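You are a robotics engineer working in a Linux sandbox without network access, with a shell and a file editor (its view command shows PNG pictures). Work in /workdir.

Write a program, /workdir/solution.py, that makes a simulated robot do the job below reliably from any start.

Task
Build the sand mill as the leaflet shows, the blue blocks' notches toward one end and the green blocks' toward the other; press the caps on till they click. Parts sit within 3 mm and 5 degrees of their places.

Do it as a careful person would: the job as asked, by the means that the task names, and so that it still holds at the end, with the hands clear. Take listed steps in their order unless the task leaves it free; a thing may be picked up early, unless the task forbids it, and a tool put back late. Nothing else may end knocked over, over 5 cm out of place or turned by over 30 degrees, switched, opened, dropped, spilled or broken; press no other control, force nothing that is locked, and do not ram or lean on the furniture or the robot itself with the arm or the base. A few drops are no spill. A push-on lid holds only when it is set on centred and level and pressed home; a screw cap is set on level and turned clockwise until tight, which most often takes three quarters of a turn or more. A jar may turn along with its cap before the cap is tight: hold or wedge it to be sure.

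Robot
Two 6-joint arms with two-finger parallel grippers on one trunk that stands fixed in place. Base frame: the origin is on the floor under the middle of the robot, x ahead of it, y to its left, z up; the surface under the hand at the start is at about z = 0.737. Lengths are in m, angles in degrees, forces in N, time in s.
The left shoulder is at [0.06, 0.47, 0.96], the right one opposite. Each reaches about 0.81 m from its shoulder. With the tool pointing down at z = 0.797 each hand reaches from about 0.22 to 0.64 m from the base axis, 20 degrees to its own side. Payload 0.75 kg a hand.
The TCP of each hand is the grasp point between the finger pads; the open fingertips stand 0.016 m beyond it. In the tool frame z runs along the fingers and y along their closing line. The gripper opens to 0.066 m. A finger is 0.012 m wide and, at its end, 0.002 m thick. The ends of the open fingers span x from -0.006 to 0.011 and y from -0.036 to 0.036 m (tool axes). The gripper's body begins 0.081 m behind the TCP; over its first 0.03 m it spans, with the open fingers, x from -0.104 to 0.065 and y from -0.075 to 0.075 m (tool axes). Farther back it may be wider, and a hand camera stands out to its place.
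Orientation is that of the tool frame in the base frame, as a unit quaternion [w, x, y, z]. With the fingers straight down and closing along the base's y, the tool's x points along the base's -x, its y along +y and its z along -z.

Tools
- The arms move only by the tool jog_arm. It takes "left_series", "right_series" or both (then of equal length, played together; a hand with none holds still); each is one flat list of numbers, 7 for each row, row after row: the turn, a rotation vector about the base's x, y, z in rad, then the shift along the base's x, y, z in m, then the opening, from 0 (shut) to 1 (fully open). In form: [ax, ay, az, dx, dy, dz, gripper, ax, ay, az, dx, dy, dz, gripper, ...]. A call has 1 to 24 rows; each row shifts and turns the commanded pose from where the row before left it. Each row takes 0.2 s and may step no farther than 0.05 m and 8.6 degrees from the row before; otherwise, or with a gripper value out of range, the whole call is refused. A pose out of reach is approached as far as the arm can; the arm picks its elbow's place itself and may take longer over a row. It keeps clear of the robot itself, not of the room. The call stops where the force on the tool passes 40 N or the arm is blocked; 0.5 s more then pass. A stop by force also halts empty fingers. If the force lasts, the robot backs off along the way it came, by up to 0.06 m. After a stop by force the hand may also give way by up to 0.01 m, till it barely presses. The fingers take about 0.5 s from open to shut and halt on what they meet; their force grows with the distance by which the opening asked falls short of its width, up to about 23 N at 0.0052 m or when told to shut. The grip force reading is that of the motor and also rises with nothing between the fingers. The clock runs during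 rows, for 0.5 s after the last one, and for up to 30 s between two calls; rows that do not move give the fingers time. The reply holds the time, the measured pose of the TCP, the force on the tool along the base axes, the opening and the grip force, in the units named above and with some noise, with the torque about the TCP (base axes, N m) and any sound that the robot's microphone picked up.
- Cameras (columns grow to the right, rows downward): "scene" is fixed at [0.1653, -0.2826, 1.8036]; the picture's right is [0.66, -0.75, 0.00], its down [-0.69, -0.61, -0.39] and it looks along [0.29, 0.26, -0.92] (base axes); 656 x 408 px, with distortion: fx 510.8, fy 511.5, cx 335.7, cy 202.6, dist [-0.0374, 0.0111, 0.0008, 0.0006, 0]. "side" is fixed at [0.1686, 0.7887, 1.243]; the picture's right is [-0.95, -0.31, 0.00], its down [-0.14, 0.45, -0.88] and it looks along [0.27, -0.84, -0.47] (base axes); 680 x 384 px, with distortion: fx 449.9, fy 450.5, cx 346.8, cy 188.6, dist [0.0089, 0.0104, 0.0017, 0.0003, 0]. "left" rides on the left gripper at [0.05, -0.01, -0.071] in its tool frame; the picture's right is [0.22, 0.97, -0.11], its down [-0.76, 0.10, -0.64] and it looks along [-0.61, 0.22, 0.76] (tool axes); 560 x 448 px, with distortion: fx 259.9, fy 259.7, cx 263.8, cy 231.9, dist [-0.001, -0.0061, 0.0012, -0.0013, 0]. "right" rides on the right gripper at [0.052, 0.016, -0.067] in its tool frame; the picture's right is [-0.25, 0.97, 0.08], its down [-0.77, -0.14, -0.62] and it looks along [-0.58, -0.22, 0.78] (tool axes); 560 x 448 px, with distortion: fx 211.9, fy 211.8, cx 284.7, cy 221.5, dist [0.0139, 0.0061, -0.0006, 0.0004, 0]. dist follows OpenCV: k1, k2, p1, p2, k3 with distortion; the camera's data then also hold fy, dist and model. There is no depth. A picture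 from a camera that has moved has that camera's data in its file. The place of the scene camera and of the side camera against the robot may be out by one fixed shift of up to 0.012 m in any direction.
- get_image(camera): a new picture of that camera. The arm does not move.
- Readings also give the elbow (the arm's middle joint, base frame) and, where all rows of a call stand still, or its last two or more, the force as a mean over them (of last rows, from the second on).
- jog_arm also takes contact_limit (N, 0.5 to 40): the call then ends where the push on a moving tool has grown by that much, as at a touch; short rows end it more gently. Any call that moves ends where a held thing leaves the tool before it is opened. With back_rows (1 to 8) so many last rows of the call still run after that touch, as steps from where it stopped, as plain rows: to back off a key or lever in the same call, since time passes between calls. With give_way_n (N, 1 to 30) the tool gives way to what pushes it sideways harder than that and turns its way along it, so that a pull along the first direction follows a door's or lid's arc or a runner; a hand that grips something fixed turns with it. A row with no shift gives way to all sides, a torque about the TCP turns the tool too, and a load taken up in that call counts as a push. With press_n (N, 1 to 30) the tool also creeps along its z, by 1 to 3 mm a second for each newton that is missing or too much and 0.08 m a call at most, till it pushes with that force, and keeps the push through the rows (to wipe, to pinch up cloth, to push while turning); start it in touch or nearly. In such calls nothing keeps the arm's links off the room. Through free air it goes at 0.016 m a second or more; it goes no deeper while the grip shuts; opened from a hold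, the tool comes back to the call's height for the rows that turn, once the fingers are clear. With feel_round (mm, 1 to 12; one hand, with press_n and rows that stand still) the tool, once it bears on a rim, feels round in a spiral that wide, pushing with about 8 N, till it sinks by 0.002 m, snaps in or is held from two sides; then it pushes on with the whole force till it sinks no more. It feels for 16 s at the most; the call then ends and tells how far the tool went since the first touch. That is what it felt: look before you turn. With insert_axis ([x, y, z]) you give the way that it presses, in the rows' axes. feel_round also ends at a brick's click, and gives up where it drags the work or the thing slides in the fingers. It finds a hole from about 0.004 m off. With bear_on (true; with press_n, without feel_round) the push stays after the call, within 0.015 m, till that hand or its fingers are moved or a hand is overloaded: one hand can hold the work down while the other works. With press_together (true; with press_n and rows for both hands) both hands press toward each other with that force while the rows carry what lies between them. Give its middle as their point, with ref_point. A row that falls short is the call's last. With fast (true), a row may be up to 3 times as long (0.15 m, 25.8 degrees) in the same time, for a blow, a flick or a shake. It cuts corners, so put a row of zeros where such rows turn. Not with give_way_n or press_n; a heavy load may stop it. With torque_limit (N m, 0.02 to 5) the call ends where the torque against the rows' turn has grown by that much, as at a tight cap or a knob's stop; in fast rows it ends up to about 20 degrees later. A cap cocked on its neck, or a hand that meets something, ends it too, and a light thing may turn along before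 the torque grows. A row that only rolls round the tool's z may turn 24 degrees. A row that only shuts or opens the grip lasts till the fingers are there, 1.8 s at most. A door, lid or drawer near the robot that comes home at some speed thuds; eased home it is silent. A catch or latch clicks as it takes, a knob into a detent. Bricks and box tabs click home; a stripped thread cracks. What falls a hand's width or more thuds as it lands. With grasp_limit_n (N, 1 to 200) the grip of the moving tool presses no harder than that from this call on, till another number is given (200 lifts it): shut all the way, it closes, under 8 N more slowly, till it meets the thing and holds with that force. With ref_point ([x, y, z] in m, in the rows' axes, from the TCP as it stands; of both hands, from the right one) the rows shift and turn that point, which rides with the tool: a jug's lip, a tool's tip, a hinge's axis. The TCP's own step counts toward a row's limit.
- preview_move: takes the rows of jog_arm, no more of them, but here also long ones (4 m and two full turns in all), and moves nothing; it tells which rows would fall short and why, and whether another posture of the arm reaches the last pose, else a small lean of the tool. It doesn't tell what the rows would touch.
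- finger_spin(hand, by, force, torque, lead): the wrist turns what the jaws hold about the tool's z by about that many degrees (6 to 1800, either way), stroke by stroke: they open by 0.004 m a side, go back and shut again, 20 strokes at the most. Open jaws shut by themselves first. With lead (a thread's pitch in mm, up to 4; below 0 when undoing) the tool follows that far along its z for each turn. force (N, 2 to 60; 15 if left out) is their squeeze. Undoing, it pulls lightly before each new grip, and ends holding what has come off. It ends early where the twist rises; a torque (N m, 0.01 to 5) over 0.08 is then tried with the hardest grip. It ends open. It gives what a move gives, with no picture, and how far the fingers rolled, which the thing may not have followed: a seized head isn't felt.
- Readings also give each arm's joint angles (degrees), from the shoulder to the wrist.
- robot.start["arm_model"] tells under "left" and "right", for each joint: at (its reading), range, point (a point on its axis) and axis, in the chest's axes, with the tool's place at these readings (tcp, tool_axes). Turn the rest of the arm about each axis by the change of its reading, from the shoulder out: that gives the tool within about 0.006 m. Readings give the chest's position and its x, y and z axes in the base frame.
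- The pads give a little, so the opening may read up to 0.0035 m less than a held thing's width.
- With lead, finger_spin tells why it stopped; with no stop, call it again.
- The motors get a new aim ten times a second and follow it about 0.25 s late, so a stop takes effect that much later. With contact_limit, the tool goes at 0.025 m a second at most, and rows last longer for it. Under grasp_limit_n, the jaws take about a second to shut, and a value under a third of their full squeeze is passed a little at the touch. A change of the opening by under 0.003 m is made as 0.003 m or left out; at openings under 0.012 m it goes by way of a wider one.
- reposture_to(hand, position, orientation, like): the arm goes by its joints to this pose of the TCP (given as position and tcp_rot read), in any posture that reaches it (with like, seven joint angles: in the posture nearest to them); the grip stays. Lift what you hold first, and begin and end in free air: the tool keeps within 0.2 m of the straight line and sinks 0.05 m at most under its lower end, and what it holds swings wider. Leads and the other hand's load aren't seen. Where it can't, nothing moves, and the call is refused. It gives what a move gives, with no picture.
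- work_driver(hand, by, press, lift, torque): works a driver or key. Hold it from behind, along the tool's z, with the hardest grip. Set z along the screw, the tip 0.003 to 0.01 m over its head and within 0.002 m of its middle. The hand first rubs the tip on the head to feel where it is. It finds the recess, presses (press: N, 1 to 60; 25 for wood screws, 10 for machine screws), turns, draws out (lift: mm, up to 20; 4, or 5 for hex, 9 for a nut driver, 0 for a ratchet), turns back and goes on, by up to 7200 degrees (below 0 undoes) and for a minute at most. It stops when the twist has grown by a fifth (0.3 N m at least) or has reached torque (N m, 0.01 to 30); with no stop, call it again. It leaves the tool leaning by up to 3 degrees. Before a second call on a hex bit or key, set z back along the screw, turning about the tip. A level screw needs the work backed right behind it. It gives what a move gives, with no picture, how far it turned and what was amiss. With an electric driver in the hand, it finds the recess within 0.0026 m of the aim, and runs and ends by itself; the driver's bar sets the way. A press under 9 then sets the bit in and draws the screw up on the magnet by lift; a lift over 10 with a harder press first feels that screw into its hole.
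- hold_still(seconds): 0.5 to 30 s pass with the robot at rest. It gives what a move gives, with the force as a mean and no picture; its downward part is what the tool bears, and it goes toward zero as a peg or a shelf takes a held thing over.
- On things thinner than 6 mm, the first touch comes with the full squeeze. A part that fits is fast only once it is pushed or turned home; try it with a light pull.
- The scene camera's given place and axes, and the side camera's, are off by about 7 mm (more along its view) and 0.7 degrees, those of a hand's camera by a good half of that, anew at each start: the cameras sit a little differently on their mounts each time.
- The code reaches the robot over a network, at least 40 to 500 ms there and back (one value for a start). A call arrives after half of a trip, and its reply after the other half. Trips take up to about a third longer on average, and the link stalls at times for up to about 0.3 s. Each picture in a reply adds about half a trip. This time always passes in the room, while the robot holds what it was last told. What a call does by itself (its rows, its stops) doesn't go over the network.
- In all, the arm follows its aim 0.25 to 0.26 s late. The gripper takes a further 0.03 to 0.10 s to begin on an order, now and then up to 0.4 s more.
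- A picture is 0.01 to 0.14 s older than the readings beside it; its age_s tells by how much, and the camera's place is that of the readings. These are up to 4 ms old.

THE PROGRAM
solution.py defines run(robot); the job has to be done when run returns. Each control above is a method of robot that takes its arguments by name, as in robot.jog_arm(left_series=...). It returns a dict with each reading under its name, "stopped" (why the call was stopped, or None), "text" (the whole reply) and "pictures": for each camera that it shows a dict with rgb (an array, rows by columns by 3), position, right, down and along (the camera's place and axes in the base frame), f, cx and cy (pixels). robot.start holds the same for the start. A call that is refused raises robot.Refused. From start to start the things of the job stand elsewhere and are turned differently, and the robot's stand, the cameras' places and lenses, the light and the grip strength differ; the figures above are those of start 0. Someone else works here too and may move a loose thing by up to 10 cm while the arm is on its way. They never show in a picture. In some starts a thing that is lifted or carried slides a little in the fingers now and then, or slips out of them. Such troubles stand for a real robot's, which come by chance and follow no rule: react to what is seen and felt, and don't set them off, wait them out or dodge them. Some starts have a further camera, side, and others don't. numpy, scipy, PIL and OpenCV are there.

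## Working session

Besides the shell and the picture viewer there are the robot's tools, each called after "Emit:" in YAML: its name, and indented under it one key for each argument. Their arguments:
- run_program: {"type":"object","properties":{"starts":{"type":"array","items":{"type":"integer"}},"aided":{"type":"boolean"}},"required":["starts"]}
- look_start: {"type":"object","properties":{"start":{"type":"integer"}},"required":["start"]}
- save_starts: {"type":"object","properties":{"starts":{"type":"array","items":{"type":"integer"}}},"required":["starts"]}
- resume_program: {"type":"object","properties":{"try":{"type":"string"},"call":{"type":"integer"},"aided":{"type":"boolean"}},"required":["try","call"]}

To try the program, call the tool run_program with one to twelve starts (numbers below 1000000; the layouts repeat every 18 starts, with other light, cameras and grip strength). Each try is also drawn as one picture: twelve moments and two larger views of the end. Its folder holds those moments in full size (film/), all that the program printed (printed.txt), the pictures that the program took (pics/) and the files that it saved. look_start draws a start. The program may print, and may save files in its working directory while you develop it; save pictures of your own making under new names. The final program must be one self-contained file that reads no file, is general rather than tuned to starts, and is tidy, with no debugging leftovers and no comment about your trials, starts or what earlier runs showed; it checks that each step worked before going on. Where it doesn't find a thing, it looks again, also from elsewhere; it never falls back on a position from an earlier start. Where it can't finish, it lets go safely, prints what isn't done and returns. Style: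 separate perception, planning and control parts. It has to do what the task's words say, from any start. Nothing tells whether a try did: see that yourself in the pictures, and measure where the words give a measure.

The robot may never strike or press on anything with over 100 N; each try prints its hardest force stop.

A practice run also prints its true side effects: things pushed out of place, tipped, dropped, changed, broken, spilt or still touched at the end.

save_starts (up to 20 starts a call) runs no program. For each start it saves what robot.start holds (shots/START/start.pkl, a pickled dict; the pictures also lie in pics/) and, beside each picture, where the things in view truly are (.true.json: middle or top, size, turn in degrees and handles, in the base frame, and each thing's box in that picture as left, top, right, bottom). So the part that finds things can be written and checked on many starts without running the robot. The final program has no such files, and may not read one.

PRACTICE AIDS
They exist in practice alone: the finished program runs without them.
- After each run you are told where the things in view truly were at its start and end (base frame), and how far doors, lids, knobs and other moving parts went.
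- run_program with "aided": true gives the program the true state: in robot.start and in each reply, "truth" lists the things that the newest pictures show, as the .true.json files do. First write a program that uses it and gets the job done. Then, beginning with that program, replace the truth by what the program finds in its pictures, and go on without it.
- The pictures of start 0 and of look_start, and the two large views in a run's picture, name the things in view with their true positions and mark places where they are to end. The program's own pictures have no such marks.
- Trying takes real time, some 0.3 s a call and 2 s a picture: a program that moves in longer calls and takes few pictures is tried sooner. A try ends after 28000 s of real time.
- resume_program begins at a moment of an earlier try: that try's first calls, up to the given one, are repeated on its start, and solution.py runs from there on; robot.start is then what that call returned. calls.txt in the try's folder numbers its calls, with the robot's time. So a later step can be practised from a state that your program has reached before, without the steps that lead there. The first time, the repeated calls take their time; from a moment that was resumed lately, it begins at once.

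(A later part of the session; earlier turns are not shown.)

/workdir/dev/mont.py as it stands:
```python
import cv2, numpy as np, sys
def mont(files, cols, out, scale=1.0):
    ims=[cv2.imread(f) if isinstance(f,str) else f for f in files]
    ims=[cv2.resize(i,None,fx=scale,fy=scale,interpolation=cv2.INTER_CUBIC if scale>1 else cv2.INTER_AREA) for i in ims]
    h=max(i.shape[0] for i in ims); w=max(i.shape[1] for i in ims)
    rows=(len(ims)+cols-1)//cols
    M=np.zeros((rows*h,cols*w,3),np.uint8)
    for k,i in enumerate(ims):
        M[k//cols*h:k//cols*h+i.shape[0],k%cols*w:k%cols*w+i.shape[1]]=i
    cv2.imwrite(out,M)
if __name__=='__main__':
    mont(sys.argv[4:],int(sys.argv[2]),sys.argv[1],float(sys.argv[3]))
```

Emit:
run_program:
  starts: [9108,9109,9110,9111,9112,9113]

```text
start 9108: the program ran to its end; ended at 1097 s after 689 calls; force stops 0; side effects: none; picture: runs/041_start9108/film.png
truly, at the start (base frame, m): mill base middle [0.377, -0.01, 0.833], turned -62.0 degrees; blue side block middle [0.289, 0.177, 0.763], turned -85.0 degrees; blue side block middle [0.431, 0.239, 0.763], turned 83.0 degrees; green side block middle [0.478, 0.324, 0.776], turned -95.0 degrees; green side block middle [0.634, 0.086, 0.776], turned -90.0 degrees; red paddle wheel middle [0.397, -0.208, 0.789], turned 86.0 degrees; yellow paddle wheel middle [0.39, -0.305, 0.789], turned 86.0 degrees; mill bridge middle [0.613, -0.37, 0.755], turned -53.0 degrees; sand hopper middle [0.511, -0.446, 0.765], turned 68.0 degrees; post cap middle [0.529, 0.256, 0.746], turned 139.0 degrees; post cap middle [0.4, 0.375, 0.746], turned -60.0 degrees; post cap middle [0.612, 0.226, 0.746], turned 66.0 degrees; post cap middle [0.343, 0.298, 0.746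], turned -147.0 degrees; wheel rest middle [0.394, -0.253, 0.766], turned -94.0 degrees; tennis ball middle [0.827, 0.468, 0.772], turned -49.0 degrees
truly, at the end (base frame, m): mill base middle [0.354, -0.017, 0.833], turned -86.0 degrees; blue side block middle [0.318, -0.02, 0.779], turned 95.0 degrees; blue side block middle [0.391, -0.014, 0.779], turned 95.0 degrees; green side block middle [0.39, -0.015, 0.845], turned 94.0 degrees; green side block middle [0.318, -0.02, 0.845], turned 94.0 degrees; red paddle wheel middle [0.352, -0.001, 0.797], turned -85.0 degrees; yellow paddle wheel middle [0.356, -0.033, 0.876], turned -86.0 degrees; mill bridge middle [0.354, -0.018, 0.903], turned -86.0 degrees; sand hopper middle [0.355, -0.017, 0.941], turned -86.0 degrees; post cap middle [0.387, 0.032, 0.931], turned -73.0 degrees; post cap middle [0.322, -0.066, 0.931], turned 168.0 degrees; post cap middle [0.315, 0.026, 0.931], turned 8.0 degrees; post cap middle [0.394, -0.061, 0.931], turned 76.0 degrees; wheel rest middle [0.394, -0.255, 0.766], turned -94.0 degrees
truly, parts that move: sand pail handle turns from 93 (shut) to -93 (open) degrees: 93 at the start, 93 to 93 on the way, 93 at the end
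Setback: the green block has slid too far in the fingers
The sand mill is built.

start 9109: the program ran to its end; ended at 1079 s after 731 calls; force stops 0; side effects: none; picture: runs/041_start9109/film.png
truly, at the start (base frame, m): mill base middle [0.486, -0.051, 0.835], turned -20.0 degrees; blue side block middle [0.27, 0.145, 0.77], turned -77.0 degrees; blue side block middle [0.463, 0.111, 0.77], turned -127.0 degrees; green side block middle [0.343, 0.162, 0.782], turned 119.0 degrees; green side block middle [0.597, 0.239, 0.782], turned 166.0 degrees; red paddle wheel middle [0.289, -0.307, 0.794], turned 88.0 degrees; yellow paddle wheel middle [0.286, -0.395, 0.794], turned 88.0 degrees; mill bridge middle [0.456, -0.336, 0.763], turned 135.0 degrees; sand hopper middle [0.386, -0.466, 0.772], turned 102.0 degrees; post cap middle [0.285, 0.002, 0.755], turned 178.0 degrees; post cap middle [0.398, 0.389, 0.755], turned 0.0 degrees; post cap middle [0.568, 0.139, 0.755], turned -127.0 degrees; post cap middle [0.313, 0.288, 0.755], turned 69.0 degrees; wheel rest middle [0.287, -0.349, 0.773], turned -92.0 degrees
truly, at the end (base frame, m): mill base middle [0.397, -0.057, 0.835], turned -23.0 degrees; blue side block middle [0.409, -0.026, 0.785], turned 157.0 degrees; blue side block middle [0.385, -0.087, 0.785], turned 157.0 degrees; green side block middle [0.385, -0.088, 0.845], turned 158.0 degrees; green side block middle [0.41, -0.026, 0.845], turned 158.0 degrees; red paddle wheel middle [0.383, -0.051, 0.802], turned -22.0 degrees; yellow paddle wheel middle [0.412, -0.064, 0.874], turned 157.0 degrees; mill bridge middle [0.397, -0.057, 0.898], turned 157.0 degrees; sand hopper middle [0.398, -0.057, 0.933],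 turned -22.0 degrees; post cap middle [0.424, -0.104, 0.923], turned -179.0 degrees; post cap middle [0.345, -0.071, 0.923], turned -100.0 degrees; post cap middle [0.371, -0.01, 0.923], turned -73.0 degrees; post cap middle [0.449, -0.042, 0.923], turned -41.0 degrees; wheel rest middle [0.288, -0.349, 0.773], turned -92.0 degrees
truly, parts that move: sand pail handle turns from 93 (shut) to -93 (open) degrees: 93 at the start, 93 to 93 on the way, 93 at the end
Setback: right arm: the part slipped out of the fingers
The sand mill is built.

start 9110: the program ran to its end; ended at 1033 s after 732 calls; force stops 0; side effects: none; picture: runs/041_start9110/film.png
truly, at the start (base frame, m): mill base middle [0.504, -0.17, 0.838], turned -11.0 degrees; blue side block middle [0.254, 0.027, 0.772], turned -88.0 degrees; blue side block middle [0.467, 0.001, 0.772], turned 173.0 degrees; green side block middle [0.548, 0.114, 0.785], turned -144.0 degrees; green side block middle [0.428, 0.146, 0.785], turned 3.0 degrees; red paddle wheel middle [0.329, -0.296, 0.797], turned 90.0 degrees; yellow paddle wheel middle [0.329, -0.386, 0.797], turned 90.0 degrees; mill bridge middle [0.519, -0.359, 0.765], turned -136.0 degrees; sand hopper middle [0.562, -0.5, 0.774], turned 132.0 degrees; post cap middle [0.462, 0.362, 0.757], turned -2.0 degrees; post cap middle [0.443, 0.221, 0.757], turned 24.0 degrees; post cap middle [0.306, 0.289, 0.757], turned 5.0 degrees; post cap middle [0.261, 0.131, 0.757], turned -125.0 degrees; wheel rest middle [0.329, -0.338, 0.775], turned -90.0 degrees
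truly, at the end (base frame, m): mill base middle [0.364, -0.104, 0.838], turned -25.0 degrees; blue side block middle [0.378, -0.074, 0.787], turned 155.0 degrees; blue side block middle [0.35, -0.134, 0.787], turned 155.0 degrees; green side block middle [0.378, -0.073, 0.849], turned 155.0 degrees; green side block middle [0.35, -0.134, 0.849], turned 155.0 degrees; red paddle wheel middle [0.35, -0.096, 0.804], turned -25.0 degrees; yellow paddle wheel middle [0.378, -0.11, 0.878], turned 155.0 degrees; mill bridge middle [0.364, -0.104, 0.902], turned 155.0 degrees; sand hopper middle [0.363, -0.104, 0.938], turned -25.0 degrees; post cap middle [0.389, -0.153, 0.928], turned -43.0 degrees; post cap middle [0.339, -0.055, 0.928], turned 83.0 degrees; post cap middle [0.311, -0.116, 0.928], turned -142.0 degrees; post cap middle [0.418, -0.092, 0.928], turned 3.0 degrees; wheel rest middle [0.329, -0.339, 0.775], turned -90.0 degrees
truly, parts that move: sand pail handle turns from 93 (shut) to -93 (open) degrees: 93 at the start, 93 to 93 on the way, 93 at the end
Setback: the cap isn't where it was
Setback: the cap has slid in the fingers
The sand mill is built.

start 9111: the program ran to its end; ended at 901 s after 642 calls; force stops 0; side effects: none; picture: runs/041_start9111/film.png
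truly, at the start (base frame, m): mill base middle [0.394, -0.065, 0.84], turned 97.0 degrees; blue side block middle [0.309, 0.228, 0.77], turned -57.0 degrees; blue side block middle [0.393, 0.169, 0.77], turned 86.0 degrees; green side block middle [0.437, 0.218, 0.783], turned -86.0 degrees; green side block middle [0.53, 0.075, 0.783], turned -86.0 degrees; red paddle wheel middle [0.335, -0.259, 0.796], turned 95.0 degrees; yellow paddle wheel middle [0.344, -0.356, 0.796], turned 95.0 degrees; mill bridge middle [0.559, -0.313, 0.761], turned 9.0 degrees; sand hopper middle [0.563, -0.52, 0.772], turned 113.0 degrees; post cap middle [0.34, 0.495, 0.753], turned 133.0 degrees; post cap middle [0.495, 0.286, 0.753], turned 97.0 degrees; post cap middle [0.318, 0.096, 0.753], turned -173.0 degrees; post cap middle [0.556, 0.155, 0.753], turned 151.0 degrees; wheel rest middle [0.339, -0.305, 0.773], turned -85.0 degrees; leaflet middle [0.733, 0.012, 0.869], turned -83.0 degrees
truly, at the end (base frame, m): mill base middle [0.394, -0.065, 0.84], turned 97.0 degrees; blue side block middle [0.431, -0.06, 0.786], turned 97.0 degrees; blue side block middle [0.358, -0.069, 0.786], turned 96.0 degrees; green side block middle [0.431, -0.06, 0.852], turned 97.0 degrees; green side block middle [0.358, -0.069, 0.852], turned 97.0 degrees; red paddle wheel middle [0.392, -0.048, 0.804], turned -83.0 degrees; yellow paddle wheel middle [0.397, -0.081, 0.883], turned -84.0 degrees; mill bridge middle [0.394, -0.064, 0.909], turned -83.0 degrees; sand hopper middle [0.394, -0.064, 0.948], turned 97.0 degrees; post cap middle [0.425, -0.014, 0.937], turned -32.0 degrees; post cap middle [0.436, -0.107, 0.937], turned 118.0 degrees; post cap middle [0.364, -0.116, 0.937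], turned -89.0 degrees; post cap middle [0.353, -0.023, 0.937], turned 102.0 degrees; wheel rest middle [0.339, -0.305, 0.773], turned -85.0 degrees
truly, parts that move: sand pail handle turns from 93 (shut) to -93 (open) degrees: 93 at the start, 93 to 93 on the way, 93 at the end
Setback: left arm: the part slipped out of the fingers
The sand mill is built.

start 9112: the program ran to its end; ended at 1151 s after 789 calls; force stops 0; side effects: none; picture: runs/041_start9112/film.png
truly, at the start (base frame, m): mill base middle [0.508, -0.058, 0.834], turned -52.0 degrees; blue side block middle [0.619, 0.274, 0.769], turned 157.0 degrees; blue side block middle [0.351, 0.128, 0.769], turned -86.0 degrees; green side block middle [0.458, 0.167, 0.781], turned 83.0 degrees; green side block middle [0.619, 0.174, 0.781], turned -88.0 degrees; red paddle wheel middle [0.452, -0.244, 0.793], turned 89.0 degrees; yellow paddle wheel middle [0.449, -0.333, 0.793], turned 89.0 degrees; mill bridge middle [0.628, -0.306, 0.762], turned 103.0 degrees; sand hopper middle [0.565, -0.479, 0.771], turned -30.0 degrees; post cap middle [0.481, 0.321, 0.754], turned -44.0 degrees; post cap middle [0.56, 0.343, 0.754], turned -119.0 degrees; post cap middle [0.763, 0.303, 0.754], turned -21.0 degrees; post cap middle [0.356, 0.415, 0.754], turned 117.0 degrees; wheel rest middle [0.45, -0.286, 0.772], turned -91.0 degrees
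truly, at the end (base frame, m): mill base middle [0.392, -0.056, 0.834], turned -94.0 degrees; blue side block middle [0.425, -0.059, 0.784], turned 86.0 degrees; blue side block middle [0.359, -0.054, 0.784], turned 86.0 degrees; green side block middle [0.426, -0.059, 0.845], turned 86.0 degrees; green side block middle [0.358, -0.054, 0.845], turned 86.0 degrees; red paddle wheel middle [0.392, -0.042, 0.801], turned -94.0 degrees; yellow paddle wheel middle [0.391, -0.071, 0.873], turned -94.0 degrees; mill bridge middle [0.392, -0.056, 0.897], turned 86.0 degrees; sand hopper middle [0.392, -0.055, 0.933], turned 86.0 degrees; post cap middle [0.429, -0.016, 0.923], turned 130.0 degrees; post cap middle [0.422, -0.101, 0.923], turned 107.0 degrees; post cap middle [0.362, -0.011, 0.923], turned -117.0 degrees; post cap middle [0.356, -0.096, 0.923], turned -81.0 degrees; wheel rest middle [0.45, -0.286, 0.772], turned -91.0 degrees
truly, parts that move: sand pail handle turns from 93 (shut) to -93 (open) degrees: 93 at the start, 93 to 93 on the way, 93 at the end
Setback: the cap has slid too far in the fingers
The sand mill is built.

start 9113: the program ran to its end; ended at 1081 s after 694 calls; force stops 0; side effects: none; picture: runs/041_start9113/film.png
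truly, at the start (base frame, m): mill base middle [0.409, -0.168, 0.835], turned -110.0 degrees; blue side block middle [0.497, 0.059, 0.765], turned -56.0 degrees; blue side block middle [0.367, 0.078, 0.765], turned 104.0 degrees; green side block middle [0.315, 0.059, 0.778], turned -90.0 degrees; green side block middle [0.643, 0.127, 0.778], turned 69.0 degrees; red paddle wheel middle [0.325, -0.398, 0.791], turned 74.0 degrees; yellow paddle wheel middle [0.298, -0.491, 0.791], turned 74.0 degrees; mill bridge middle [0.553, -0.266, 0.756], turned -98.0 degrees; sand hopper middle [0.54, -0.469, 0.767], turned 156.0 degrees; post cap middle [0.369, 0.307, 0.748], turned 103.0 degrees; post cap middle [0.425, 0.226, 0.748], turned -77.0 degrees; post cap middle [0.323, 0.237, 0.748], turned 35.0 degrees; post cap middle [0.611, -0.128, 0.748], turned 46.0 degrees; wheel rest middle [0.313, -0.442, 0.768], turned -106.0 degrees
truly, at the end (base frame, m): mill base middle [0.32, -0.008, 0.835], turned -90.0 degrees; blue side block middle [0.357, -0.007, 0.781], turned 90.0 degrees; blue side block middle [0.283, -0.007, 0.781], turned 90.0 degrees; green side block middle [0.356, -0.007, 0.847], turned 90.0 degrees; green side block middle [0.283, -0.007, 0.847], turned 90.0 degrees; red paddle wheel middle [0.32, 0.008, 0.799], turned 90.0 degrees; yellow paddle wheel middle [0.319, -0.023, 0.878], turned -90.0 degrees; mill bridge middle [0.32, -0.007, 0.904], turned -90.0 degrees; sand hopper middle [0.32, -0.007, 0.943], turned 90.0 degrees; post cap middle [0.356, 0.039, 0.932], turned -133.0 degrees; post cap middle [0.283, -0.054, 0.932], turned 104.0 degrees; post cap middle [0.284, 0.039, 0.932], turned 134.0 degrees; wheel rest middle [0.312, -0.442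, 0.768], turned -107.0 degrees
truly, parts that move: sand pail handle turns from 93 (shut) to -93 (open) degrees: 93 at the start, 93 to 93 on the way, 93 at the end
The sand mill is built.
```

```bash
cd /workdir/runs/041_start9113 && ls film | tail -4; F=$(ls pics | grep png | sort -n | tail -4); echo $F; cd pics; python3 /workdir/dev/mont.py /workdir/out/m.png 2 1.0 $(ls | grep png | sort -n | tail -2)
```

```text
08_751s.png
09_861s.png
10_933s.png
11_1081s.png
728_right.png 729_left.png 732_right.png 733_left.png
```

View /workdir/out/m.png

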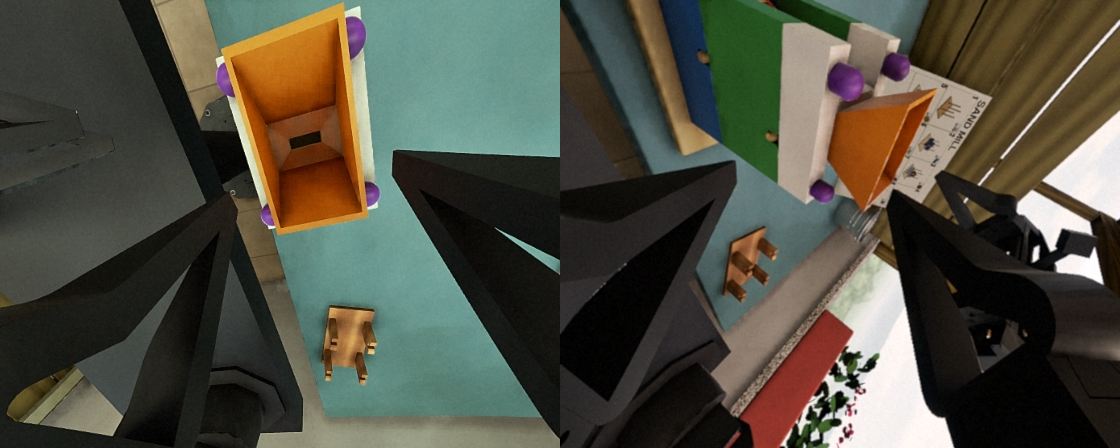

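Emit:
run_program:
  starts: [9114,9115,9116,9117,9118,9119]

```text
start 9114: the program ran to its end; ended at 1060 s after 716 calls; force stops 0; side effects: none; picture: runs/042_start9114/film.png
truly, at the start (base frame, m): mill base middle [0.507, -0.17, 0.836], turned -5.0 degrees; blue side block middle [0.311, -0.053, 0.764], turned 86.0 degrees; blue side block middle [0.528, -0.01, 0.764], turned 108.0 degrees; green side block middle [0.387, 0.09, 0.777], turned -100.0 degrees; green side block middle [0.525, 0.181, 0.777], turned 112.0 degrees; red paddle wheel middle [0.321, -0.251, 0.791], turned 90.0 degrees; yellow paddle wheel middle [0.321, -0.35, 0.791], turned 90.0 degrees; mill bridge middle [0.508, -0.338, 0.756], turned -179.0 degrees; sand hopper middle [0.521, -0.462, 0.766], turned -169.0 degrees; post cap middle [0.422, 0.344, 0.746], turned 138.0 degrees; post cap middle [0.55, 0.322, 0.746], turned -163.0 degrees; post cap middle [0.495, 0.323, 0.746], turned -30.0 degrees; post cap middle [0.328, 0.394, 0.746], turned -9.0 degrees; wheel rest middle [0.321, -0.298, 0.767], turned -90.0 degrees
truly, at the end (base frame, m): mill base middle [0.352, -0.022, 0.836], turned 58.0 degrees; blue side block middle [0.321, -0.002, 0.78], turned 58.0 degrees; blue side block middle [0.384, -0.042, 0.78], turned 58.0 degrees; green side block middle [0.321, -0.002, 0.848], turned 58.0 degrees; green side block middle [0.384, -0.042, 0.848], turned 58.0 degrees; red paddle wheel middle [0.362, -0.009, 0.799], turned 58.0 degrees; yellow paddle wheel middle [0.343, -0.035, 0.88], turned -122.0 degrees; mill bridge middle [0.353, -0.022, 0.907], turned 58.0 degrees; sand hopper middle [0.353, -0.022, 0.946], turned -122.0 degrees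; post cap middle [0.409, -0.001, 0.935], turned -106.0 degrees; post cap middle [0.359, -0.082, 0.935], turned 31.0 degrees; post cap middle [0.295, -0.042, 0.935], turned 54.0 degrees; post cap middle [0.346, 0.039, 0.935], turned 103.0 degrees; wheel rest middle [0.321, -0.298, 0.767], turned -90.0 degrees
truly, parts that move: sand pail handle turns from 93 (shut) to -93 (open) degrees: 93 at the start, 93 to 93 on the way, 93 at the end
The sand mill is built.

start 9115: the program ran to its end; ended at 950 s after 637 calls; force stops 0; side effects: none; picture: runs/042_start9115/film.png
truly, at the start (base frame, m): mill base middle [0.426, -0.114, 0.828], turned -86.0 degrees; blue side block middle [0.314, 0.074, 0.761], turned -78.0 degrees; blue side block middle [0.564, 0.107, 0.761], turned 177.0 degrees; green side block middle [0.417, 0.372, 0.774], turned 62.0 degrees; green side block middle [0.582, -0.134, 0.774], turned 49.0 degrees; red paddle wheel middle [0.329, -0.279, 0.786], turned 92.0 degrees; yellow paddle wheel middle [0.332, -0.371, 0.786], turned 92.0 degrees; mill bridge middle [0.606, -0.317, 0.753], turned 107.0 degrees; sand hopper middle [0.415, -0.485, 0.763], turned 12.0 degrees; post cap middle [0.369, 0.138, 0.745], turned -69.0 degrees; post cap middle [0.529, -0.016, 0.745], turned -100.0 degrees; post cap middle [0.529, 0.228, 0.745], turned 89.0 degrees; post cap middle [0.486, 0.182, 0.745], turned 101.0 degrees; wheel rest middle [0.331, -0.322, 0.764], turned -88.0 degrees
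truly, at the end (base frame, m): mill base middle [0.339, -0.028, 0.828], turned -100.0 degrees; blue side block middle [0.305, -0.022, 0.777], turned 80.0 degrees; blue side block middle [0.372, -0.034, 0.777], turned 80.0 degrees; green side block middle [0.373, -0.033, 0.839], turned 80.0 degrees; green side block middle [0.305, -0.022, 0.839], turned 80.0 degrees; red paddle wheel middle [0.341, -0.013, 0.794], turned 80.0 degrees; yellow paddle wheel middle [0.336, -0.042, 0.869], turned -100.0 degrees; mill bridge middle [0.338, -0.028, 0.894], turned 80.0 degrees; sand hopper middle [0.339, -0.028, 0.93], turned 80.0 degrees; post cap middle [0.366, -0.077, 0.92], turned -17.0 degrees; post cap middle [0.312, 0.021, 0.92], turned -116.0 degrees; post cap middle [0.38, 0.01, 0.92], turned -54.0 degrees; post cap middle [0.297, -0.066, 0.92], turned -19.0 degrees; wheel rest middle [0.33, -0.323, 0.764], turned -88.0 degrees
truly, parts that move: sand pail handle turns from 93 (shut) to -93 (open) degrees: 93 at the start, 93 to 93 on the way, 93 at the end
Setback: left arm: the part slipped out of the fingers
Setback: the cap isn't where it was
The sand mill is built.

start 9116: the program ran to its end; ended at 870 s after 604 calls; force stops 0; side effects: none; picture: runs/042_start9116/film.png
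truly, at the start (base frame, m): mill base middle [0.448, -0.061, 0.839], turned 5.0 degrees; blue side block middle [0.346, 0.109, 0.77], turned -97.0 degrees; blue side block middle [0.567, 0.085, 0.77], turned -99.0 degrees; green side block middle [0.524, 0.25, 0.783], turned 81.0 degrees; green side block middle [0.277, 0.249, 0.783], turned 71.0 degrees; red paddle wheel middle [0.335, -0.236, 0.796], turned 90.0 degrees; yellow paddle wheel middle [0.336, -0.33, 0.796], turned 90.0 degrees; mill bridge middle [0.628, -0.31, 0.762], turned -86.0 degrees; sand hopper middle [0.425, -0.481, 0.772], turned 96.0 degrees; post cap middle [0.629, 0.147, 0.754], turned 37.0 degrees; post cap middle [0.627, 0.285, 0.754], turned 42.0 degrees; post cap middle [0.587, 0.19, 0.754], turned -100.0 degrees; post cap middle [0.466, 0.415, 0.754], turned -4.0 degrees; wheel rest middle [0.336, -0.28, 0.773], turned -90.0 degrees; leaflet middle [0.762, 0.008, 0.886], turned -97.0 degrees
truly, at the end (base frame, m): mill base middle [0.37, -0.077, 0.839], turned -26.0 degrees; blue side block middle [0.354, -0.108, 0.786], turned -26.0 degrees; blue side block middle [0.385, -0.044, 0.786], turned -26.0 degrees; green side block middle [0.385, -0.045, 0.85], turned -26.0 degrees; green side block middle [0.354, -0.108, 0.85], turned -27.0 degrees; red paddle wheel middle [0.384, -0.082, 0.804], turned -26.0 degrees; yellow paddle wheel middle [0.355, -0.07, 0.88], turned -27.0 degrees; mill bridge middle [0.371, -0.077, 0.906], turned -26.0 degrees; sand hopper middle [0.371, -0.077, 0.943], turned 154.0 degrees; post cap middle [0.426, -0.065, 0.933], turned 60.0 degrees; post cap middle [0.345, -0.025, 0.933], turned 77.0 degrees; post cap middle [0.314, -0.088, 0.933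], turned -137.0 degrees; post cap middle [0.395, -0.129, 0.933], turned -93.0 degrees; wheel rest middle [0.336, -0.281, 0.773], turned -90.0 degrees; sand pail handle middle [0.678, -0.521, 0.88], turned to 93.0 degrees (shut 93.0, open -93.0)
truly, parts that move: sand pail handle turns from 93 (shut) to -93 (open) degrees: 93 at the start, 93 to 93 on the way, 93 at the end
Setback: the red wheel has slid too far in the fingers
The sand mill is built.

start 9117: the program ran to its end; ended at 959 s after 697 calls; force stops 0; side effects: none; picture: runs/042_start9117/film.png
truly, at the start (base frame, m): mill base middle [0.293, -0.219, 0.85], turned 170.0 degrees; blue side block middle [0.514, -0.06, 0.776], turned -85.0 degrees; blue side block middle [0.405, 0.11, 0.776], turned 48.0 degrees; green side block middle [0.454, -0.068, 0.789], turned 94.0 degrees; green side block middle [0.278, 0.136, 0.789], turned 96.0 degrees; red paddle wheel middle [0.314, -0.42, 0.803], turned 89.0 degrees; yellow paddle wheel middle [0.312, -0.521, 0.803], turned 89.0 degrees; mill bridge middle [0.469, -0.491, 0.767], turned 165.0 degrees; sand hopper middle [0.506, -0.65, 0.778], turned 169.0 degrees; post cap middle [0.462, 0.052, 0.758], turned -61.0 degrees; post cap middle [0.486, 0.21, 0.758], turned 97.0 degrees; post cap middle [0.53, 0.121, 0.758], turned 98.0 degrees; post cap middle [0.383, 0.295, 0.758], turned -146.0 degrees; wheel rest middle [0.313, -0.468, 0.779], turned -91.0 degrees; leaflet middle [0.687, -0.228, 0.891], turned -98.0 degrees
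truly, at the end (base frame, m): mill base middle [0.272, -0.097, 0.85], turned 102.0 degrees; blue side block middle [0.235, -0.104, 0.793], turned 102.0 degrees; blue side block middle [0.309, -0.088, 0.793], turned 102.0 degrees; green side block middle [0.309, -0.088, 0.861], turned 102.0 degrees; green side block middle [0.234, -0.104, 0.861], turned 103.0 degrees; red paddle wheel middle [0.267, -0.079, 0.812], turned -78.0 degrees; yellow paddle wheel middle [0.274, -0.113, 0.894], turned 102.0 degrees; mill bridge middle [0.272, -0.096, 0.922], turned -77.0 degrees; sand hopper middle [0.272, -0.097, 0.962], turned -77.0 degrees; post cap middle [0.32, -0.136, 0.951], turned -42.0 degrees; post cap middle [0.245, -0.152, 0.951], turned 116.0 degrees; post cap middle [0.299, -0.041, 0.951], turned 60.0 degrees; post cap middle [0.224, -0.057, 0.951], turned 48.0 degrees; wheel rest middle [0.313, -0.468, 0.779], turned -91.0 degrees
truly, parts that move: sand pail handle turns from 93 (shut) to -93 (open) degrees: 93 at the start, 93 to 93 on the way, 93 at the end
Setback: the base isn't where it was
The sand mill is built.

start 9118: the program ran to its end; ended at 1258 s after 796 calls; force stops 0; side effects: none; picture: runs/042_start9118/film.png
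truly, at the start (base frame, m): mill base middle [0.467, -0.049, 0.84], turned -153.0 degrees; blue side block middle [0.284, 0.121, 0.771], turned 80.0 degrees; blue side block middle [0.504, 0.137, 0.771], turned 177.0 degrees; green side block middle [0.369, 0.168, 0.784], turned 68.0 degrees; green side block middle [0.223, -0.068, 0.784], turned -52.0 degrees; red paddle wheel middle [0.289, -0.295, 0.797], turned 80.0 degrees; yellow paddle wheel middle [0.273, -0.388, 0.797], turned 80.0 degrees; mill bridge middle [0.493, -0.196, 0.763], turned -168.0 degrees; sand hopper middle [0.475, -0.39, 0.773], turned -129.0 degrees; post cap middle [0.459, 0.212, 0.755], turned -114.0 degrees; post cap middle [0.409, 0.094, 0.755], turned -3.0 degrees; post cap middle [0.471, 0.072, 0.755], turned 175.0 degrees; post cap middle [0.351, 0.341, 0.755], turned -15.0 degrees; wheel rest middle [0.282, -0.339, 0.774], turned -100.0 degrees; sand pail handle middle [0.718, -0.552, 0.874], turned to 93.0 degrees (shut 93.0, open -93.0); sand pail middle [0.751, -0.514, 0.817], turned -41.0 degrees
truly, at the end (base frame, m): mill base middle [0.335, -0.073, 0.84], turned -117.0 degrees; blue side block middle [0.304, -0.058, 0.787], turned 63.0 degrees; blue side block middle [0.367, -0.089, 0.787], turned 63.0 degrees; green side block middle [0.367, -0.089, 0.851], turned 63.0 degrees; green side block middle [0.303, -0.057, 0.851], turned 63.0 degrees; red paddle wheel middle [0.343, -0.06, 0.804], turned -117.0 degrees; yellow paddle wheel middle [0.327, -0.087, 0.881], turned 64.0 degrees; mill bridge middle [0.335, -0.072, 0.907], turned -117.0 degrees; sand hopper middle [0.336, -0.072, 0.944], turned -117.0 degrees; post cap middle [0.283, -0.097, 0.934], turned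 -134.0 degrees; post cap middle [0.387, -0.048, 0.934], turned 10.0 degrees; post cap middle [0.346, -0.129, 0.934], turned 164.0 degrees; post cap middle [0.324, -0.016, 0.934], turned -39.0 degrees; wheel rest middle [0.282, -0.34, 0.774], turned -100.0 degrees
truly, parts that move: sand pail handle turns from 93 (shut) to -93 (open) degrees: 93 at the start, 93 to 93 on the way, 93 at the end
Setback: the base hasn't followed the hand
Setback: the cap isn't where it was
The sand mill is built.

start 9119: the program ran to its end; ended at 1209 s after 726 calls; force stops 0; side effects: none; picture: runs/042_start9119/film.png
truly, at the start (base frame, m): mill base middle [0.402, -0.169, 0.839], turned 175.0 degrees; blue side block middle [0.562, 0.278, 0.767], turned -137.0 degrees; blue side block middle [0.341, 0.116, 0.767], turned 94.0 degrees; green side block middle [0.259, 0.087, 0.781], turned 102.0 degrees; green side block middle [0.436, 0.028, 0.781], turned 30.0 degrees; red paddle wheel middle [0.322, -0.322, 0.794], turned 102.0 degrees; yellow paddle wheel middle [0.343, -0.419, 0.794], turned 102.0 degrees; mill bridge middle [0.518, -0.37, 0.759], turned -99.0 degrees; sand hopper middle [0.584, -0.596, 0.769], turned -114.0 degrees; post cap middle [0.475, 0.216, 0.75], turned -174.0 degrees; post cap middle [0.567, 0.146, 0.75], turned -5.0 degrees; post cap middle [0.343, 0.336, 0.75], turned -16.0 degrees; post cap middle [0.413, 0.113, 0.75], turned -156.0 degrees; wheel rest middle [0.332, -0.368, 0.77], turned -78.0 degrees; leaflet middle [0.742, -0.192, 0.872], turned -87.0 degrees
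truly, at the end (base frame, m): mill base middle [0.368, -0.079, 0.839], turned 157.0 degrees; blue side block middle [0.354, -0.113, 0.784], turned -23.0 degrees; blue side block middle [0.383, -0.044, 0.784], turned -23.0 degrees; green side block middle [0.353, -0.112, 0.851], turned -23.0 degrees; green side block middle [0.383, -0.045, 0.851], turned -23.0 degrees; red paddle wheel middle [0.385, -0.084, 0.802], turned 157.0 degrees; yellow paddle wheel middle [0.352, -0.072, 0.883], turned -24.0 degrees; mill bridge middle [0.369, -0.079, 0.91], turned -23.0 degrees; sand hopper middle [0.369, -0.078, 0.949], turned 157.0 degrees; post cap middle [0.397, -0.132, 0.939], turned -141.0 degrees; post cap middle [0.426, -0.063, 0.939], turned 39.0 degrees; post cap middle [0.339, -0.026, 0.939], turned -164.0 degrees; post cap middle [0.31, -0.094, 0.939], turned 161.0 degrees; wheel rest middle [0.332, -0.368, 0.77], turned -78.0 degrees
truly, parts that move: sand pail handle turns from 93 (shut) to -93 (open) degrees: 93 at the start, 93 to 93 on the way, 93 at the end
The sand mill is built.
```

Emit:
run_program:
  starts: [9120,9121,9122,9123,9124,9125]

```text
start 9120: the program ran to its end; ended at 1084 s after 688 calls; force stops 0; side effects: none; picture: runs/043_start9120/film.png
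truly, at the start (base frame, m): mill base middle [0.457, 0.005, 0.847], turned -84.0 degrees; blue side block middle [0.587, 0.272, 0.773], turned 7.0 degrees; blue side block middle [0.445, 0.197, 0.773], turned -79.0 degrees; green side block middle [0.299, 0.242, 0.786], turned 89.0 degrees; green side block middle [0.213, 0.218, 0.786], turned 101.0 degrees; red paddle wheel middle [0.427, -0.215, 0.8], turned 68.0 degrees; yellow paddle wheel middle [0.388, -0.31, 0.8], turned 68.0 degrees; mill bridge middle [0.559, -0.295, 0.764], turned -97.0 degrees; sand hopper middle [0.564, -0.442, 0.775], turned -22.0 degrees; post cap middle [0.335, 0.084, 0.755], turned -91.0 degrees; post cap middle [0.398, 0.205, 0.755], turned -153.0 degrees; post cap middle [0.492, 0.342, 0.755], turned 103.0 degrees; post cap middle [0.427, 0.443, 0.755], turned 91.0 degrees; wheel rest middle [0.409, -0.26, 0.776], turned -112.0 degrees; leaflet middle [0.73, 0.008, 0.883], turned -90.0 degrees
truly, at the end (base frame, m): mill base middle [0.311, -0.016, 0.847], turned -101.0 degrees; blue side block middle [0.348, -0.023, 0.79], turned 79.0 degrees; blue side block middle [0.273, -0.009, 0.79], turned 79.0 degrees; green side block middle [0.349, -0.024, 0.859], turned 79.0 degrees; green side block middle [0.273, -0.009, 0.859], turned 80.0 degrees; red paddle wheel middle [0.314, 0.0, 0.809], turned 79.0 degrees; yellow paddle wheel middle [0.306, -0.033, 0.892], turned -101.0 degrees; mill bridge middle [0.311, -0.016, 0.919], turned -101.0 degrees; sand hopper middle [0.31, -0.017, 0.96], turned 79.0 degrees; post cap middle [0.282, 0.039, 0.949], turned -97.0 degrees; post cap middle [0.339, -0.071, 0.949], turned -78.0 degrees; post cap middle [0.264, -0.057, 0.949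], turned -73.0 degrees; post cap middle [0.357, 0.025, 0.949], turned 126.0 degrees; wheel rest middle [0.408, -0.26, 0.776], turned -112.0 degrees
truly, parts that move: sand pail handle turns from 93 (shut) to -93 (open) degrees: 93 at the start, 93 to 93 on the way, 93 at the end
Setback: the base hasn't followed the hand
The sand mill is built.

start 9121: the program ran to its end; ended at 1063 s after 705 calls; force stops 0; side effects: none; picture: runs/043_start9121/film.png
truly, at the start (base frame, m): mill base middle [0.473, -0.069, 0.825], turned -157.0 degrees; blue side block middle [0.531, 0.207, 0.757], turned -110.0 degrees; blue side block middle [0.45, 0.166, 0.757], turned -92.0 degrees; green side block middle [0.368, 0.085, 0.769], turned -77.0 degrees; green side block middle [0.64, 0.042, 0.769], turned -87.0 degrees; red paddle wheel middle [0.333, -0.28, 0.782], turned 98.0 degrees; yellow paddle wheel middle [0.345, -0.374, 0.782], turned 98.0 degrees; mill bridge middle [0.608, -0.26, 0.749], turned 44.0 degrees; sand hopper middle [0.461, -0.536, 0.759], turned -6.0 degrees; post cap middle [0.36, 0.36, 0.74], turned 29.0 degrees; post cap middle [0.449, 0.074, 0.74], turned -32.0 degrees; post cap middle [0.642, 0.351, 0.74], turned 54.0 degrees; post cap middle [0.534, 0.298, 0.74], turned -83.0 degrees; wheel rest middle [0.339, -0.324, 0.76], turned -82.0 degrees
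truly, at the end (base frame, m): mill base middle [0.344, -0.07, 0.825], turned -100.0 degrees; blue side block middle [0.38, -0.076, 0.772], turned 80.0 degrees; blue side block middle [0.31, -0.065, 0.772], turned 81.0 degrees; green side block middle [0.378, -0.076, 0.836], turned 80.0 degrees; green side block middle [0.309, -0.064, 0.836], turned 80.0 degrees; red paddle wheel middle [0.347, -0.054, 0.79], turned 81.0 degrees; yellow paddle wheel middle [0.341, -0.087, 0.867], turned 80.0 degrees; mill bridge middle [0.344, -0.07, 0.892], turned -100.0 degrees; sand hopper middle [0.345, -0.07, 0.93], turned 80.0 degrees; post cap middle [0.302, -0.109, 0.919], turned -142.0 degrees; post cap middle [0.371, -0.121, 0.919], turned -41.0 degrees; post cap middle [0.317, -0.02, 0.919], turned -69.0 degrees; post cap middle [0.387, -0.032, 0.919], turned -112.0 degrees; wheel rest middle [0.339, -0.326, 0.76], turned -83.0 degrees
truly, parts that move: sand pail handle turns from 93 (shut) to -93 (open) degrees: 93 at the start, 93 to 93 on the way, 93 at the end
Setback: the base isn't where it was
The sand mill is built.

start 9122: the program ran to its end; ended at 1018 s after 716 calls; force stops 0; side effects: none; picture: runs/043_start9122/film.png
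truly, at the start (base frame, m): mill base middle [0.391, -0.145, 0.836], turned -68.0 degrees; blue side block middle [0.224, 0.081, 0.763], turned -85.0 degrees; blue side block middle [0.587, 0.006, 0.763], turned -95.0 degrees; green side block middle [0.388, 0.148, 0.776], turned 104.0 degrees; green side block middle [0.607, 0.194, 0.776], turned 99.0 degrees; red paddle wheel middle [0.33, -0.34, 0.79], turned 83.0 degrees; yellow paddle wheel middle [0.319, -0.44, 0.79], turned 83.0 degrees; mill bridge middle [0.507, -0.418, 0.754], turned -68.0 degrees; sand hopper middle [0.596, -0.563, 0.765], turned 35.0 degrees; post cap middle [0.44, 0.259, 0.745], turned -35.0 degrees; post cap middle [0.387, 0.25, 0.745], turned -115.0 degrees; post cap middle [0.354, 0.096, 0.745], turned 38.0 degrees; post cap middle [0.633, 0.304, 0.745], turned -76.0 degrees; wheel rest middle [0.325, -0.387, 0.766], turned -97.0 degrees
truly, at the end (base frame, m): mill base middle [0.331, -0.084, 0.836], turned -86.0 degrees; blue side block middle [0.368, -0.081, 0.779], turned 93.0 degrees; blue side block middle [0.293, -0.086, 0.779], turned 94.0 degrees; green side block middle [0.293, -0.087, 0.847], turned 94.0 degrees; green side block middle [0.369, -0.082, 0.847], turned 94.0 degrees; red paddle wheel middle [0.329, -0.066, 0.798], turned 93.0 degrees; yellow paddle wheel middle [0.332, -0.101, 0.88], turned 93.0 degrees; mill bridge middle [0.33, -0.084, 0.907], turned -86.0 degrees; sand hopper middle [0.33, -0.084, 0.947], turned 93.0 degrees; post cap middle [0.296, -0.134, 0.936], turned 16.0 degrees; post cap middle [0.365, -0.033, 0.936], turned 18.0 degrees; post cap middle [0.372, -0.129, 0.936], turned 81.0 degrees; post cap middle [0.29, -0.038, 0.936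], turned -162.0 degrees; wheel rest middle [0.325, -0.388, 0.766], turned -97.0 degrees
truly, parts that move: sand pail handle turns from 93 (shut) to -93 (open) degrees: 93 at the start, 93 to 93 on the way, 93 at the end
Setback: the hopper has slid too far in the fingers
The sand mill is built.

start 9123: the program ran to its end; ended at 739 s after 500 calls; force stops 0; side effects: none; picture: runs/043_start9123/film.png
truly, at the start (base frame, m): mill base middle [0.362, -0.082, 0.83], turned -97.0 degrees; blue side block middle [0.371, 0.187, 0.766], turned -84.0 degrees; blue side block middle [0.542, 0.064, 0.766], turned 33.0 degrees; green side block middle [0.456, 0.17, 0.778], turned -50.0 degrees; green side block middle [0.459, -0.131, 0.778], turned 88.0 degrees; red paddle wheel middle [0.3, -0.288, 0.79], turned 84.0 degrees; yellow paddle wheel middle [0.291, -0.376, 0.79], turned 84.0 degrees; mill bridge middle [0.436, -0.341, 0.759], turned -39.0 degrees; sand hopper middle [0.39, -0.533, 0.768], turned 81.0 degrees; post cap middle [0.22, 0.07, 0.751], turned -101.0 degrees; post cap middle [0.223, 0.303, 0.751], turned 161.0 degrees; post cap middle [0.464, -0.002, 0.751], turned 17.0 degrees; post cap middle [0.567, 0.186, 0.751], turned -32.0 degrees; wheel rest middle [0.296, -0.329, 0.769], turned -96.0 degrees
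truly, at the end (base frame, m): mill base middle [0.363, -0.081, 0.83], turned -96.0 degrees; blue side block middle [0.395, -0.084, 0.781], turned 84.0 degrees; blue side block middle [0.33, -0.077, 0.781], turned 84.0 degrees; green side block middle [0.33, -0.078, 0.841], turned 84.0 degrees; green side block middle [0.395, -0.085, 0.841], turned 84.0 degrees; red paddle wheel middle [0.363, -0.066, 0.797], turned 83.0 degrees; yellow paddle wheel middle [0.36, -0.096, 0.87], turned 84.0 degrees; mill bridge middle [0.362, -0.081, 0.894], turned -96.0 degrees; sand hopper middle [0.363, -0.081, 0.929], turned 84.0 degrees; post cap middle [0.4, -0.042, 0.919], turned -22.0 degrees; post cap middle [0.325, -0.12, 0.919], turned -78.0 degrees; post cap middle [0.334, -0.035, 0.919], turned 11.0 degrees; post cap middle [0.391, -0.127, 0.919], turned -135.0 degrees; wheel rest middle [0.296, -0.33, 0.769], turned -96.0 degrees
truly, parts that move: sand pail handle turns from 93 (shut) to -93 (open) degrees: 93 at the start, 93 to 93 on the way, 93 at the end
The sand mill is built.

start 9124: the program ran to its end; ended at 914 s after 630 calls; force stops 0; side effects: none; picture: runs/043_start9124/film.png
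truly, at the start (base frame, m): mill base middle [0.4, -0.128, 0.826], turned -84.0 degrees; blue side block middle [0.507, 0.192, 0.761], turned -80.0 degrees; blue side block middle [0.424, 0.171, 0.761], turned 102.0 degrees; green side block middle [0.332, 0.159, 0.773], turned -46.0 degrees; green side block middle [0.668, 0.149, 0.773], turned 3.0 degrees; red paddle wheel middle [0.356, -0.309, 0.785], turned 86.0 degrees; yellow paddle wheel middle [0.349, -0.399, 0.785], turned 86.0 degrees; mill bridge middle [0.604, -0.097, 0.753], turned 88.0 degrees; sand hopper middle [0.551, -0.498, 0.763], turned 108.0 degrees; post cap middle [0.414, 0.428, 0.745], turned -50.0 degrees; post cap middle [0.323, 0.328, 0.745], turned 158.0 degrees; post cap middle [0.382, 0.298, 0.745], turned -65.0 degrees; post cap middle [0.686, 0.276, 0.745], turned -9.0 degrees; wheel rest middle [0.352, -0.351, 0.764], turned -94.0 degrees
truly, at the end (base frame, m): mill base middle [0.312, -0.003, 0.826], turned -98.0 degrees; blue side block middle [0.279, 0.001, 0.776], turned 82.0 degrees; blue side block middle [0.346, -0.008, 0.776], turned 82.0 degrees; green side block middle [0.345, -0.008, 0.837], turned 82.0 degrees; green side block middle [0.278, 0.001, 0.837], turned 82.0 degrees; red paddle wheel middle [0.314, 0.011, 0.793], turned 82.0 degrees; yellow paddle wheel middle [0.31, -0.019, 0.866], turned -98.0 degrees; mill bridge middle [0.312, -0.003, 0.891], turned 82.0 degrees; sand hopper middle [0.311, -0.002, 0.927], turned 82.0 degrees; post cap middle [0.351, 0.035, 0.917], turned -145.0 degrees; post cap middle [0.34, -0.051, 0.917], turned -53.0 degrees; post cap middle [0.273, -0.042, 0.917], turned 53.0 degrees; post cap middle [0.284, 0.044, 0.917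], turned -113.0 degrees; wheel rest middle [0.353, -0.352, 0.764], turned -94.0 degrees
truly, parts that move: sand pail handle turns from 93 (shut) to -93 (open) degrees: 93 at the start, 93 to 93 on the way, 93 at the end
The sand mill is built.

start 9125: the program ran to its end; ended at 1178 s after 765 calls; force stops 0; side effects: none; picture: runs/043_start9125/film.png
truly, at the start (base frame, m): mill base middle [0.498, -0.141, 0.828], turned 39.0 degrees; blue side block middle [0.365, 0.137, 0.763], turned -69.0 degrees; blue side block middle [0.451, 0.269, 0.763], turned 95.0 degrees; green side block middle [0.305, -0.013, 0.775], turned 94.0 degrees; green side block middle [0.46, 0.044, 0.775], turned -115.0 degrees; red paddle wheel middle [0.291, -0.229, 0.787], turned 94.0 degrees; yellow paddle wheel middle [0.297, -0.318, 0.787], turned 95.0 degrees; mill bridge middle [0.42, -0.367, 0.755], turned 91.0 degrees; sand hopper middle [0.448, -0.542, 0.765], turned 162.0 degrees; post cap middle [0.539, 0.084, 0.747], turned -126.0 degrees; post cap middle [0.613, 0.104, 0.747], turned -55.0 degrees; post cap middle [0.349, 0.291, 0.747], turned 110.0 degrees; post cap middle [0.271, 0.306, 0.747], turned 20.0 degrees; wheel rest middle [0.294, -0.271, 0.766], turned -86.0 degrees
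truly, at the end (base frame, m): mill base middle [0.355, -0.078, 0.828], turned -25.0 degrees; blue side block middle [0.368, -0.047, 0.778], turned -24.0 degrees; blue side block middle [0.341, -0.108, 0.778], turned -25.0 degrees; green side block middle [0.369, -0.048, 0.838], turned -25.0 degrees; green side block middle [0.341, -0.109, 0.838], turned -25.0 degrees; red paddle wheel middle [0.369, -0.084, 0.794], turned -24.0 degrees; yellow paddle wheel middle [0.342, -0.071, 0.867], turned -25.0 degrees; mill bridge middle [0.355, -0.078, 0.892], turned 155.0 degrees; sand hopper middle [0.355, -0.077, 0.927], turned -24.0 degrees; post cap middle [0.38, -0.126, 0.918], turned -164.0 degrees; post cap middle [0.408, -0.065, 0.918], turned -70.0 degrees; post cap middle [0.302, -0.091, 0.918], turned -172.0 degrees; post cap middle [0.33, -0.029, 0.918], turned 114.0 degrees; wheel rest middle [0.293, -0.272, 0.766], turned -86.0 degrees
truly, parts that move: sand pail handle turns from 93 (shut) to -93 (open) degrees: 93 at the start, 93 to 93 on the way, 93 at the end
Setback: the hopper isn't where it was
The sand mill is built.
```

```bash
cd /workdir/runs && for r in 043_start9120 042_start9118; do ls $r/pics | grep png | sort -n | sed -n 24,62p | tr '\n' ' ' | sed 's/.png//g'; echo; done
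```

```text
073_right 077_right 080_right 084_scene 085_side 088_left 091_left 093_left 097_left 102_left 108_left 109_scene 110_side 115_left 117_left 125_left 128_left 131_left 132_scene 133_side 138_left 140_left 142_left 146_left 150_scene 151_side 155_scene 156_side 159_right 165_right 169_right 178_right 180_right 182_right 187_right 191_right 194_right 197_right 198_scene 
074_right 078_right 082_right 086_scene 087_side 092_right 094_right 098_right 101_right 107_right 108_scene 109_side 114_right 116_right 120_right 124_right 127_right 128_scene 129_side 132_right 134_right 139_right 142_right 146_scene 147_side 151_scene 152_side 155_right 161_right 164_right 171_right 173_right 177_right 181_right 184_right 185_scene 186_side 189_right 191_right 
```

```bash
cd /workdir/runs && ls 043_start9120/pics | grep png | sort -n | sed -n 62,72p | tr '\n' ' '; ls 042_start9118/pics | grep png | sort -n | sed -n 62,82p | tr '\n' ' '; A=043_start9120/pics; B=042_start9118/pics; python3 ../dev/mont.py ../out/m.png 4 0.6 $A/142_left.png $A/146_left.png $A/132_scene.png $A/155_scene.png $B/139_right.png $B/142_right.png $B/128_scene.png $B/151_scene.png
```

```text
198_scene.png 199_side.png 206_left.png 208_left.png 211_left.png 214_left.png 220_left.png 221_scene.png 222_side.png 225_left.png 227_left.png 191_right.png 195_right.png 199_right.png 202_right.png 203_scene.png 204_side.png 207_right.png 209_right.png 213_right.png 216_right.png 220_right.png 221_scene.png 222_side.png 225_right.png 227_right.png 232_right.png 235_right.png 239_right.png 242_right.png 243_scene.png 244_side.png 
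```

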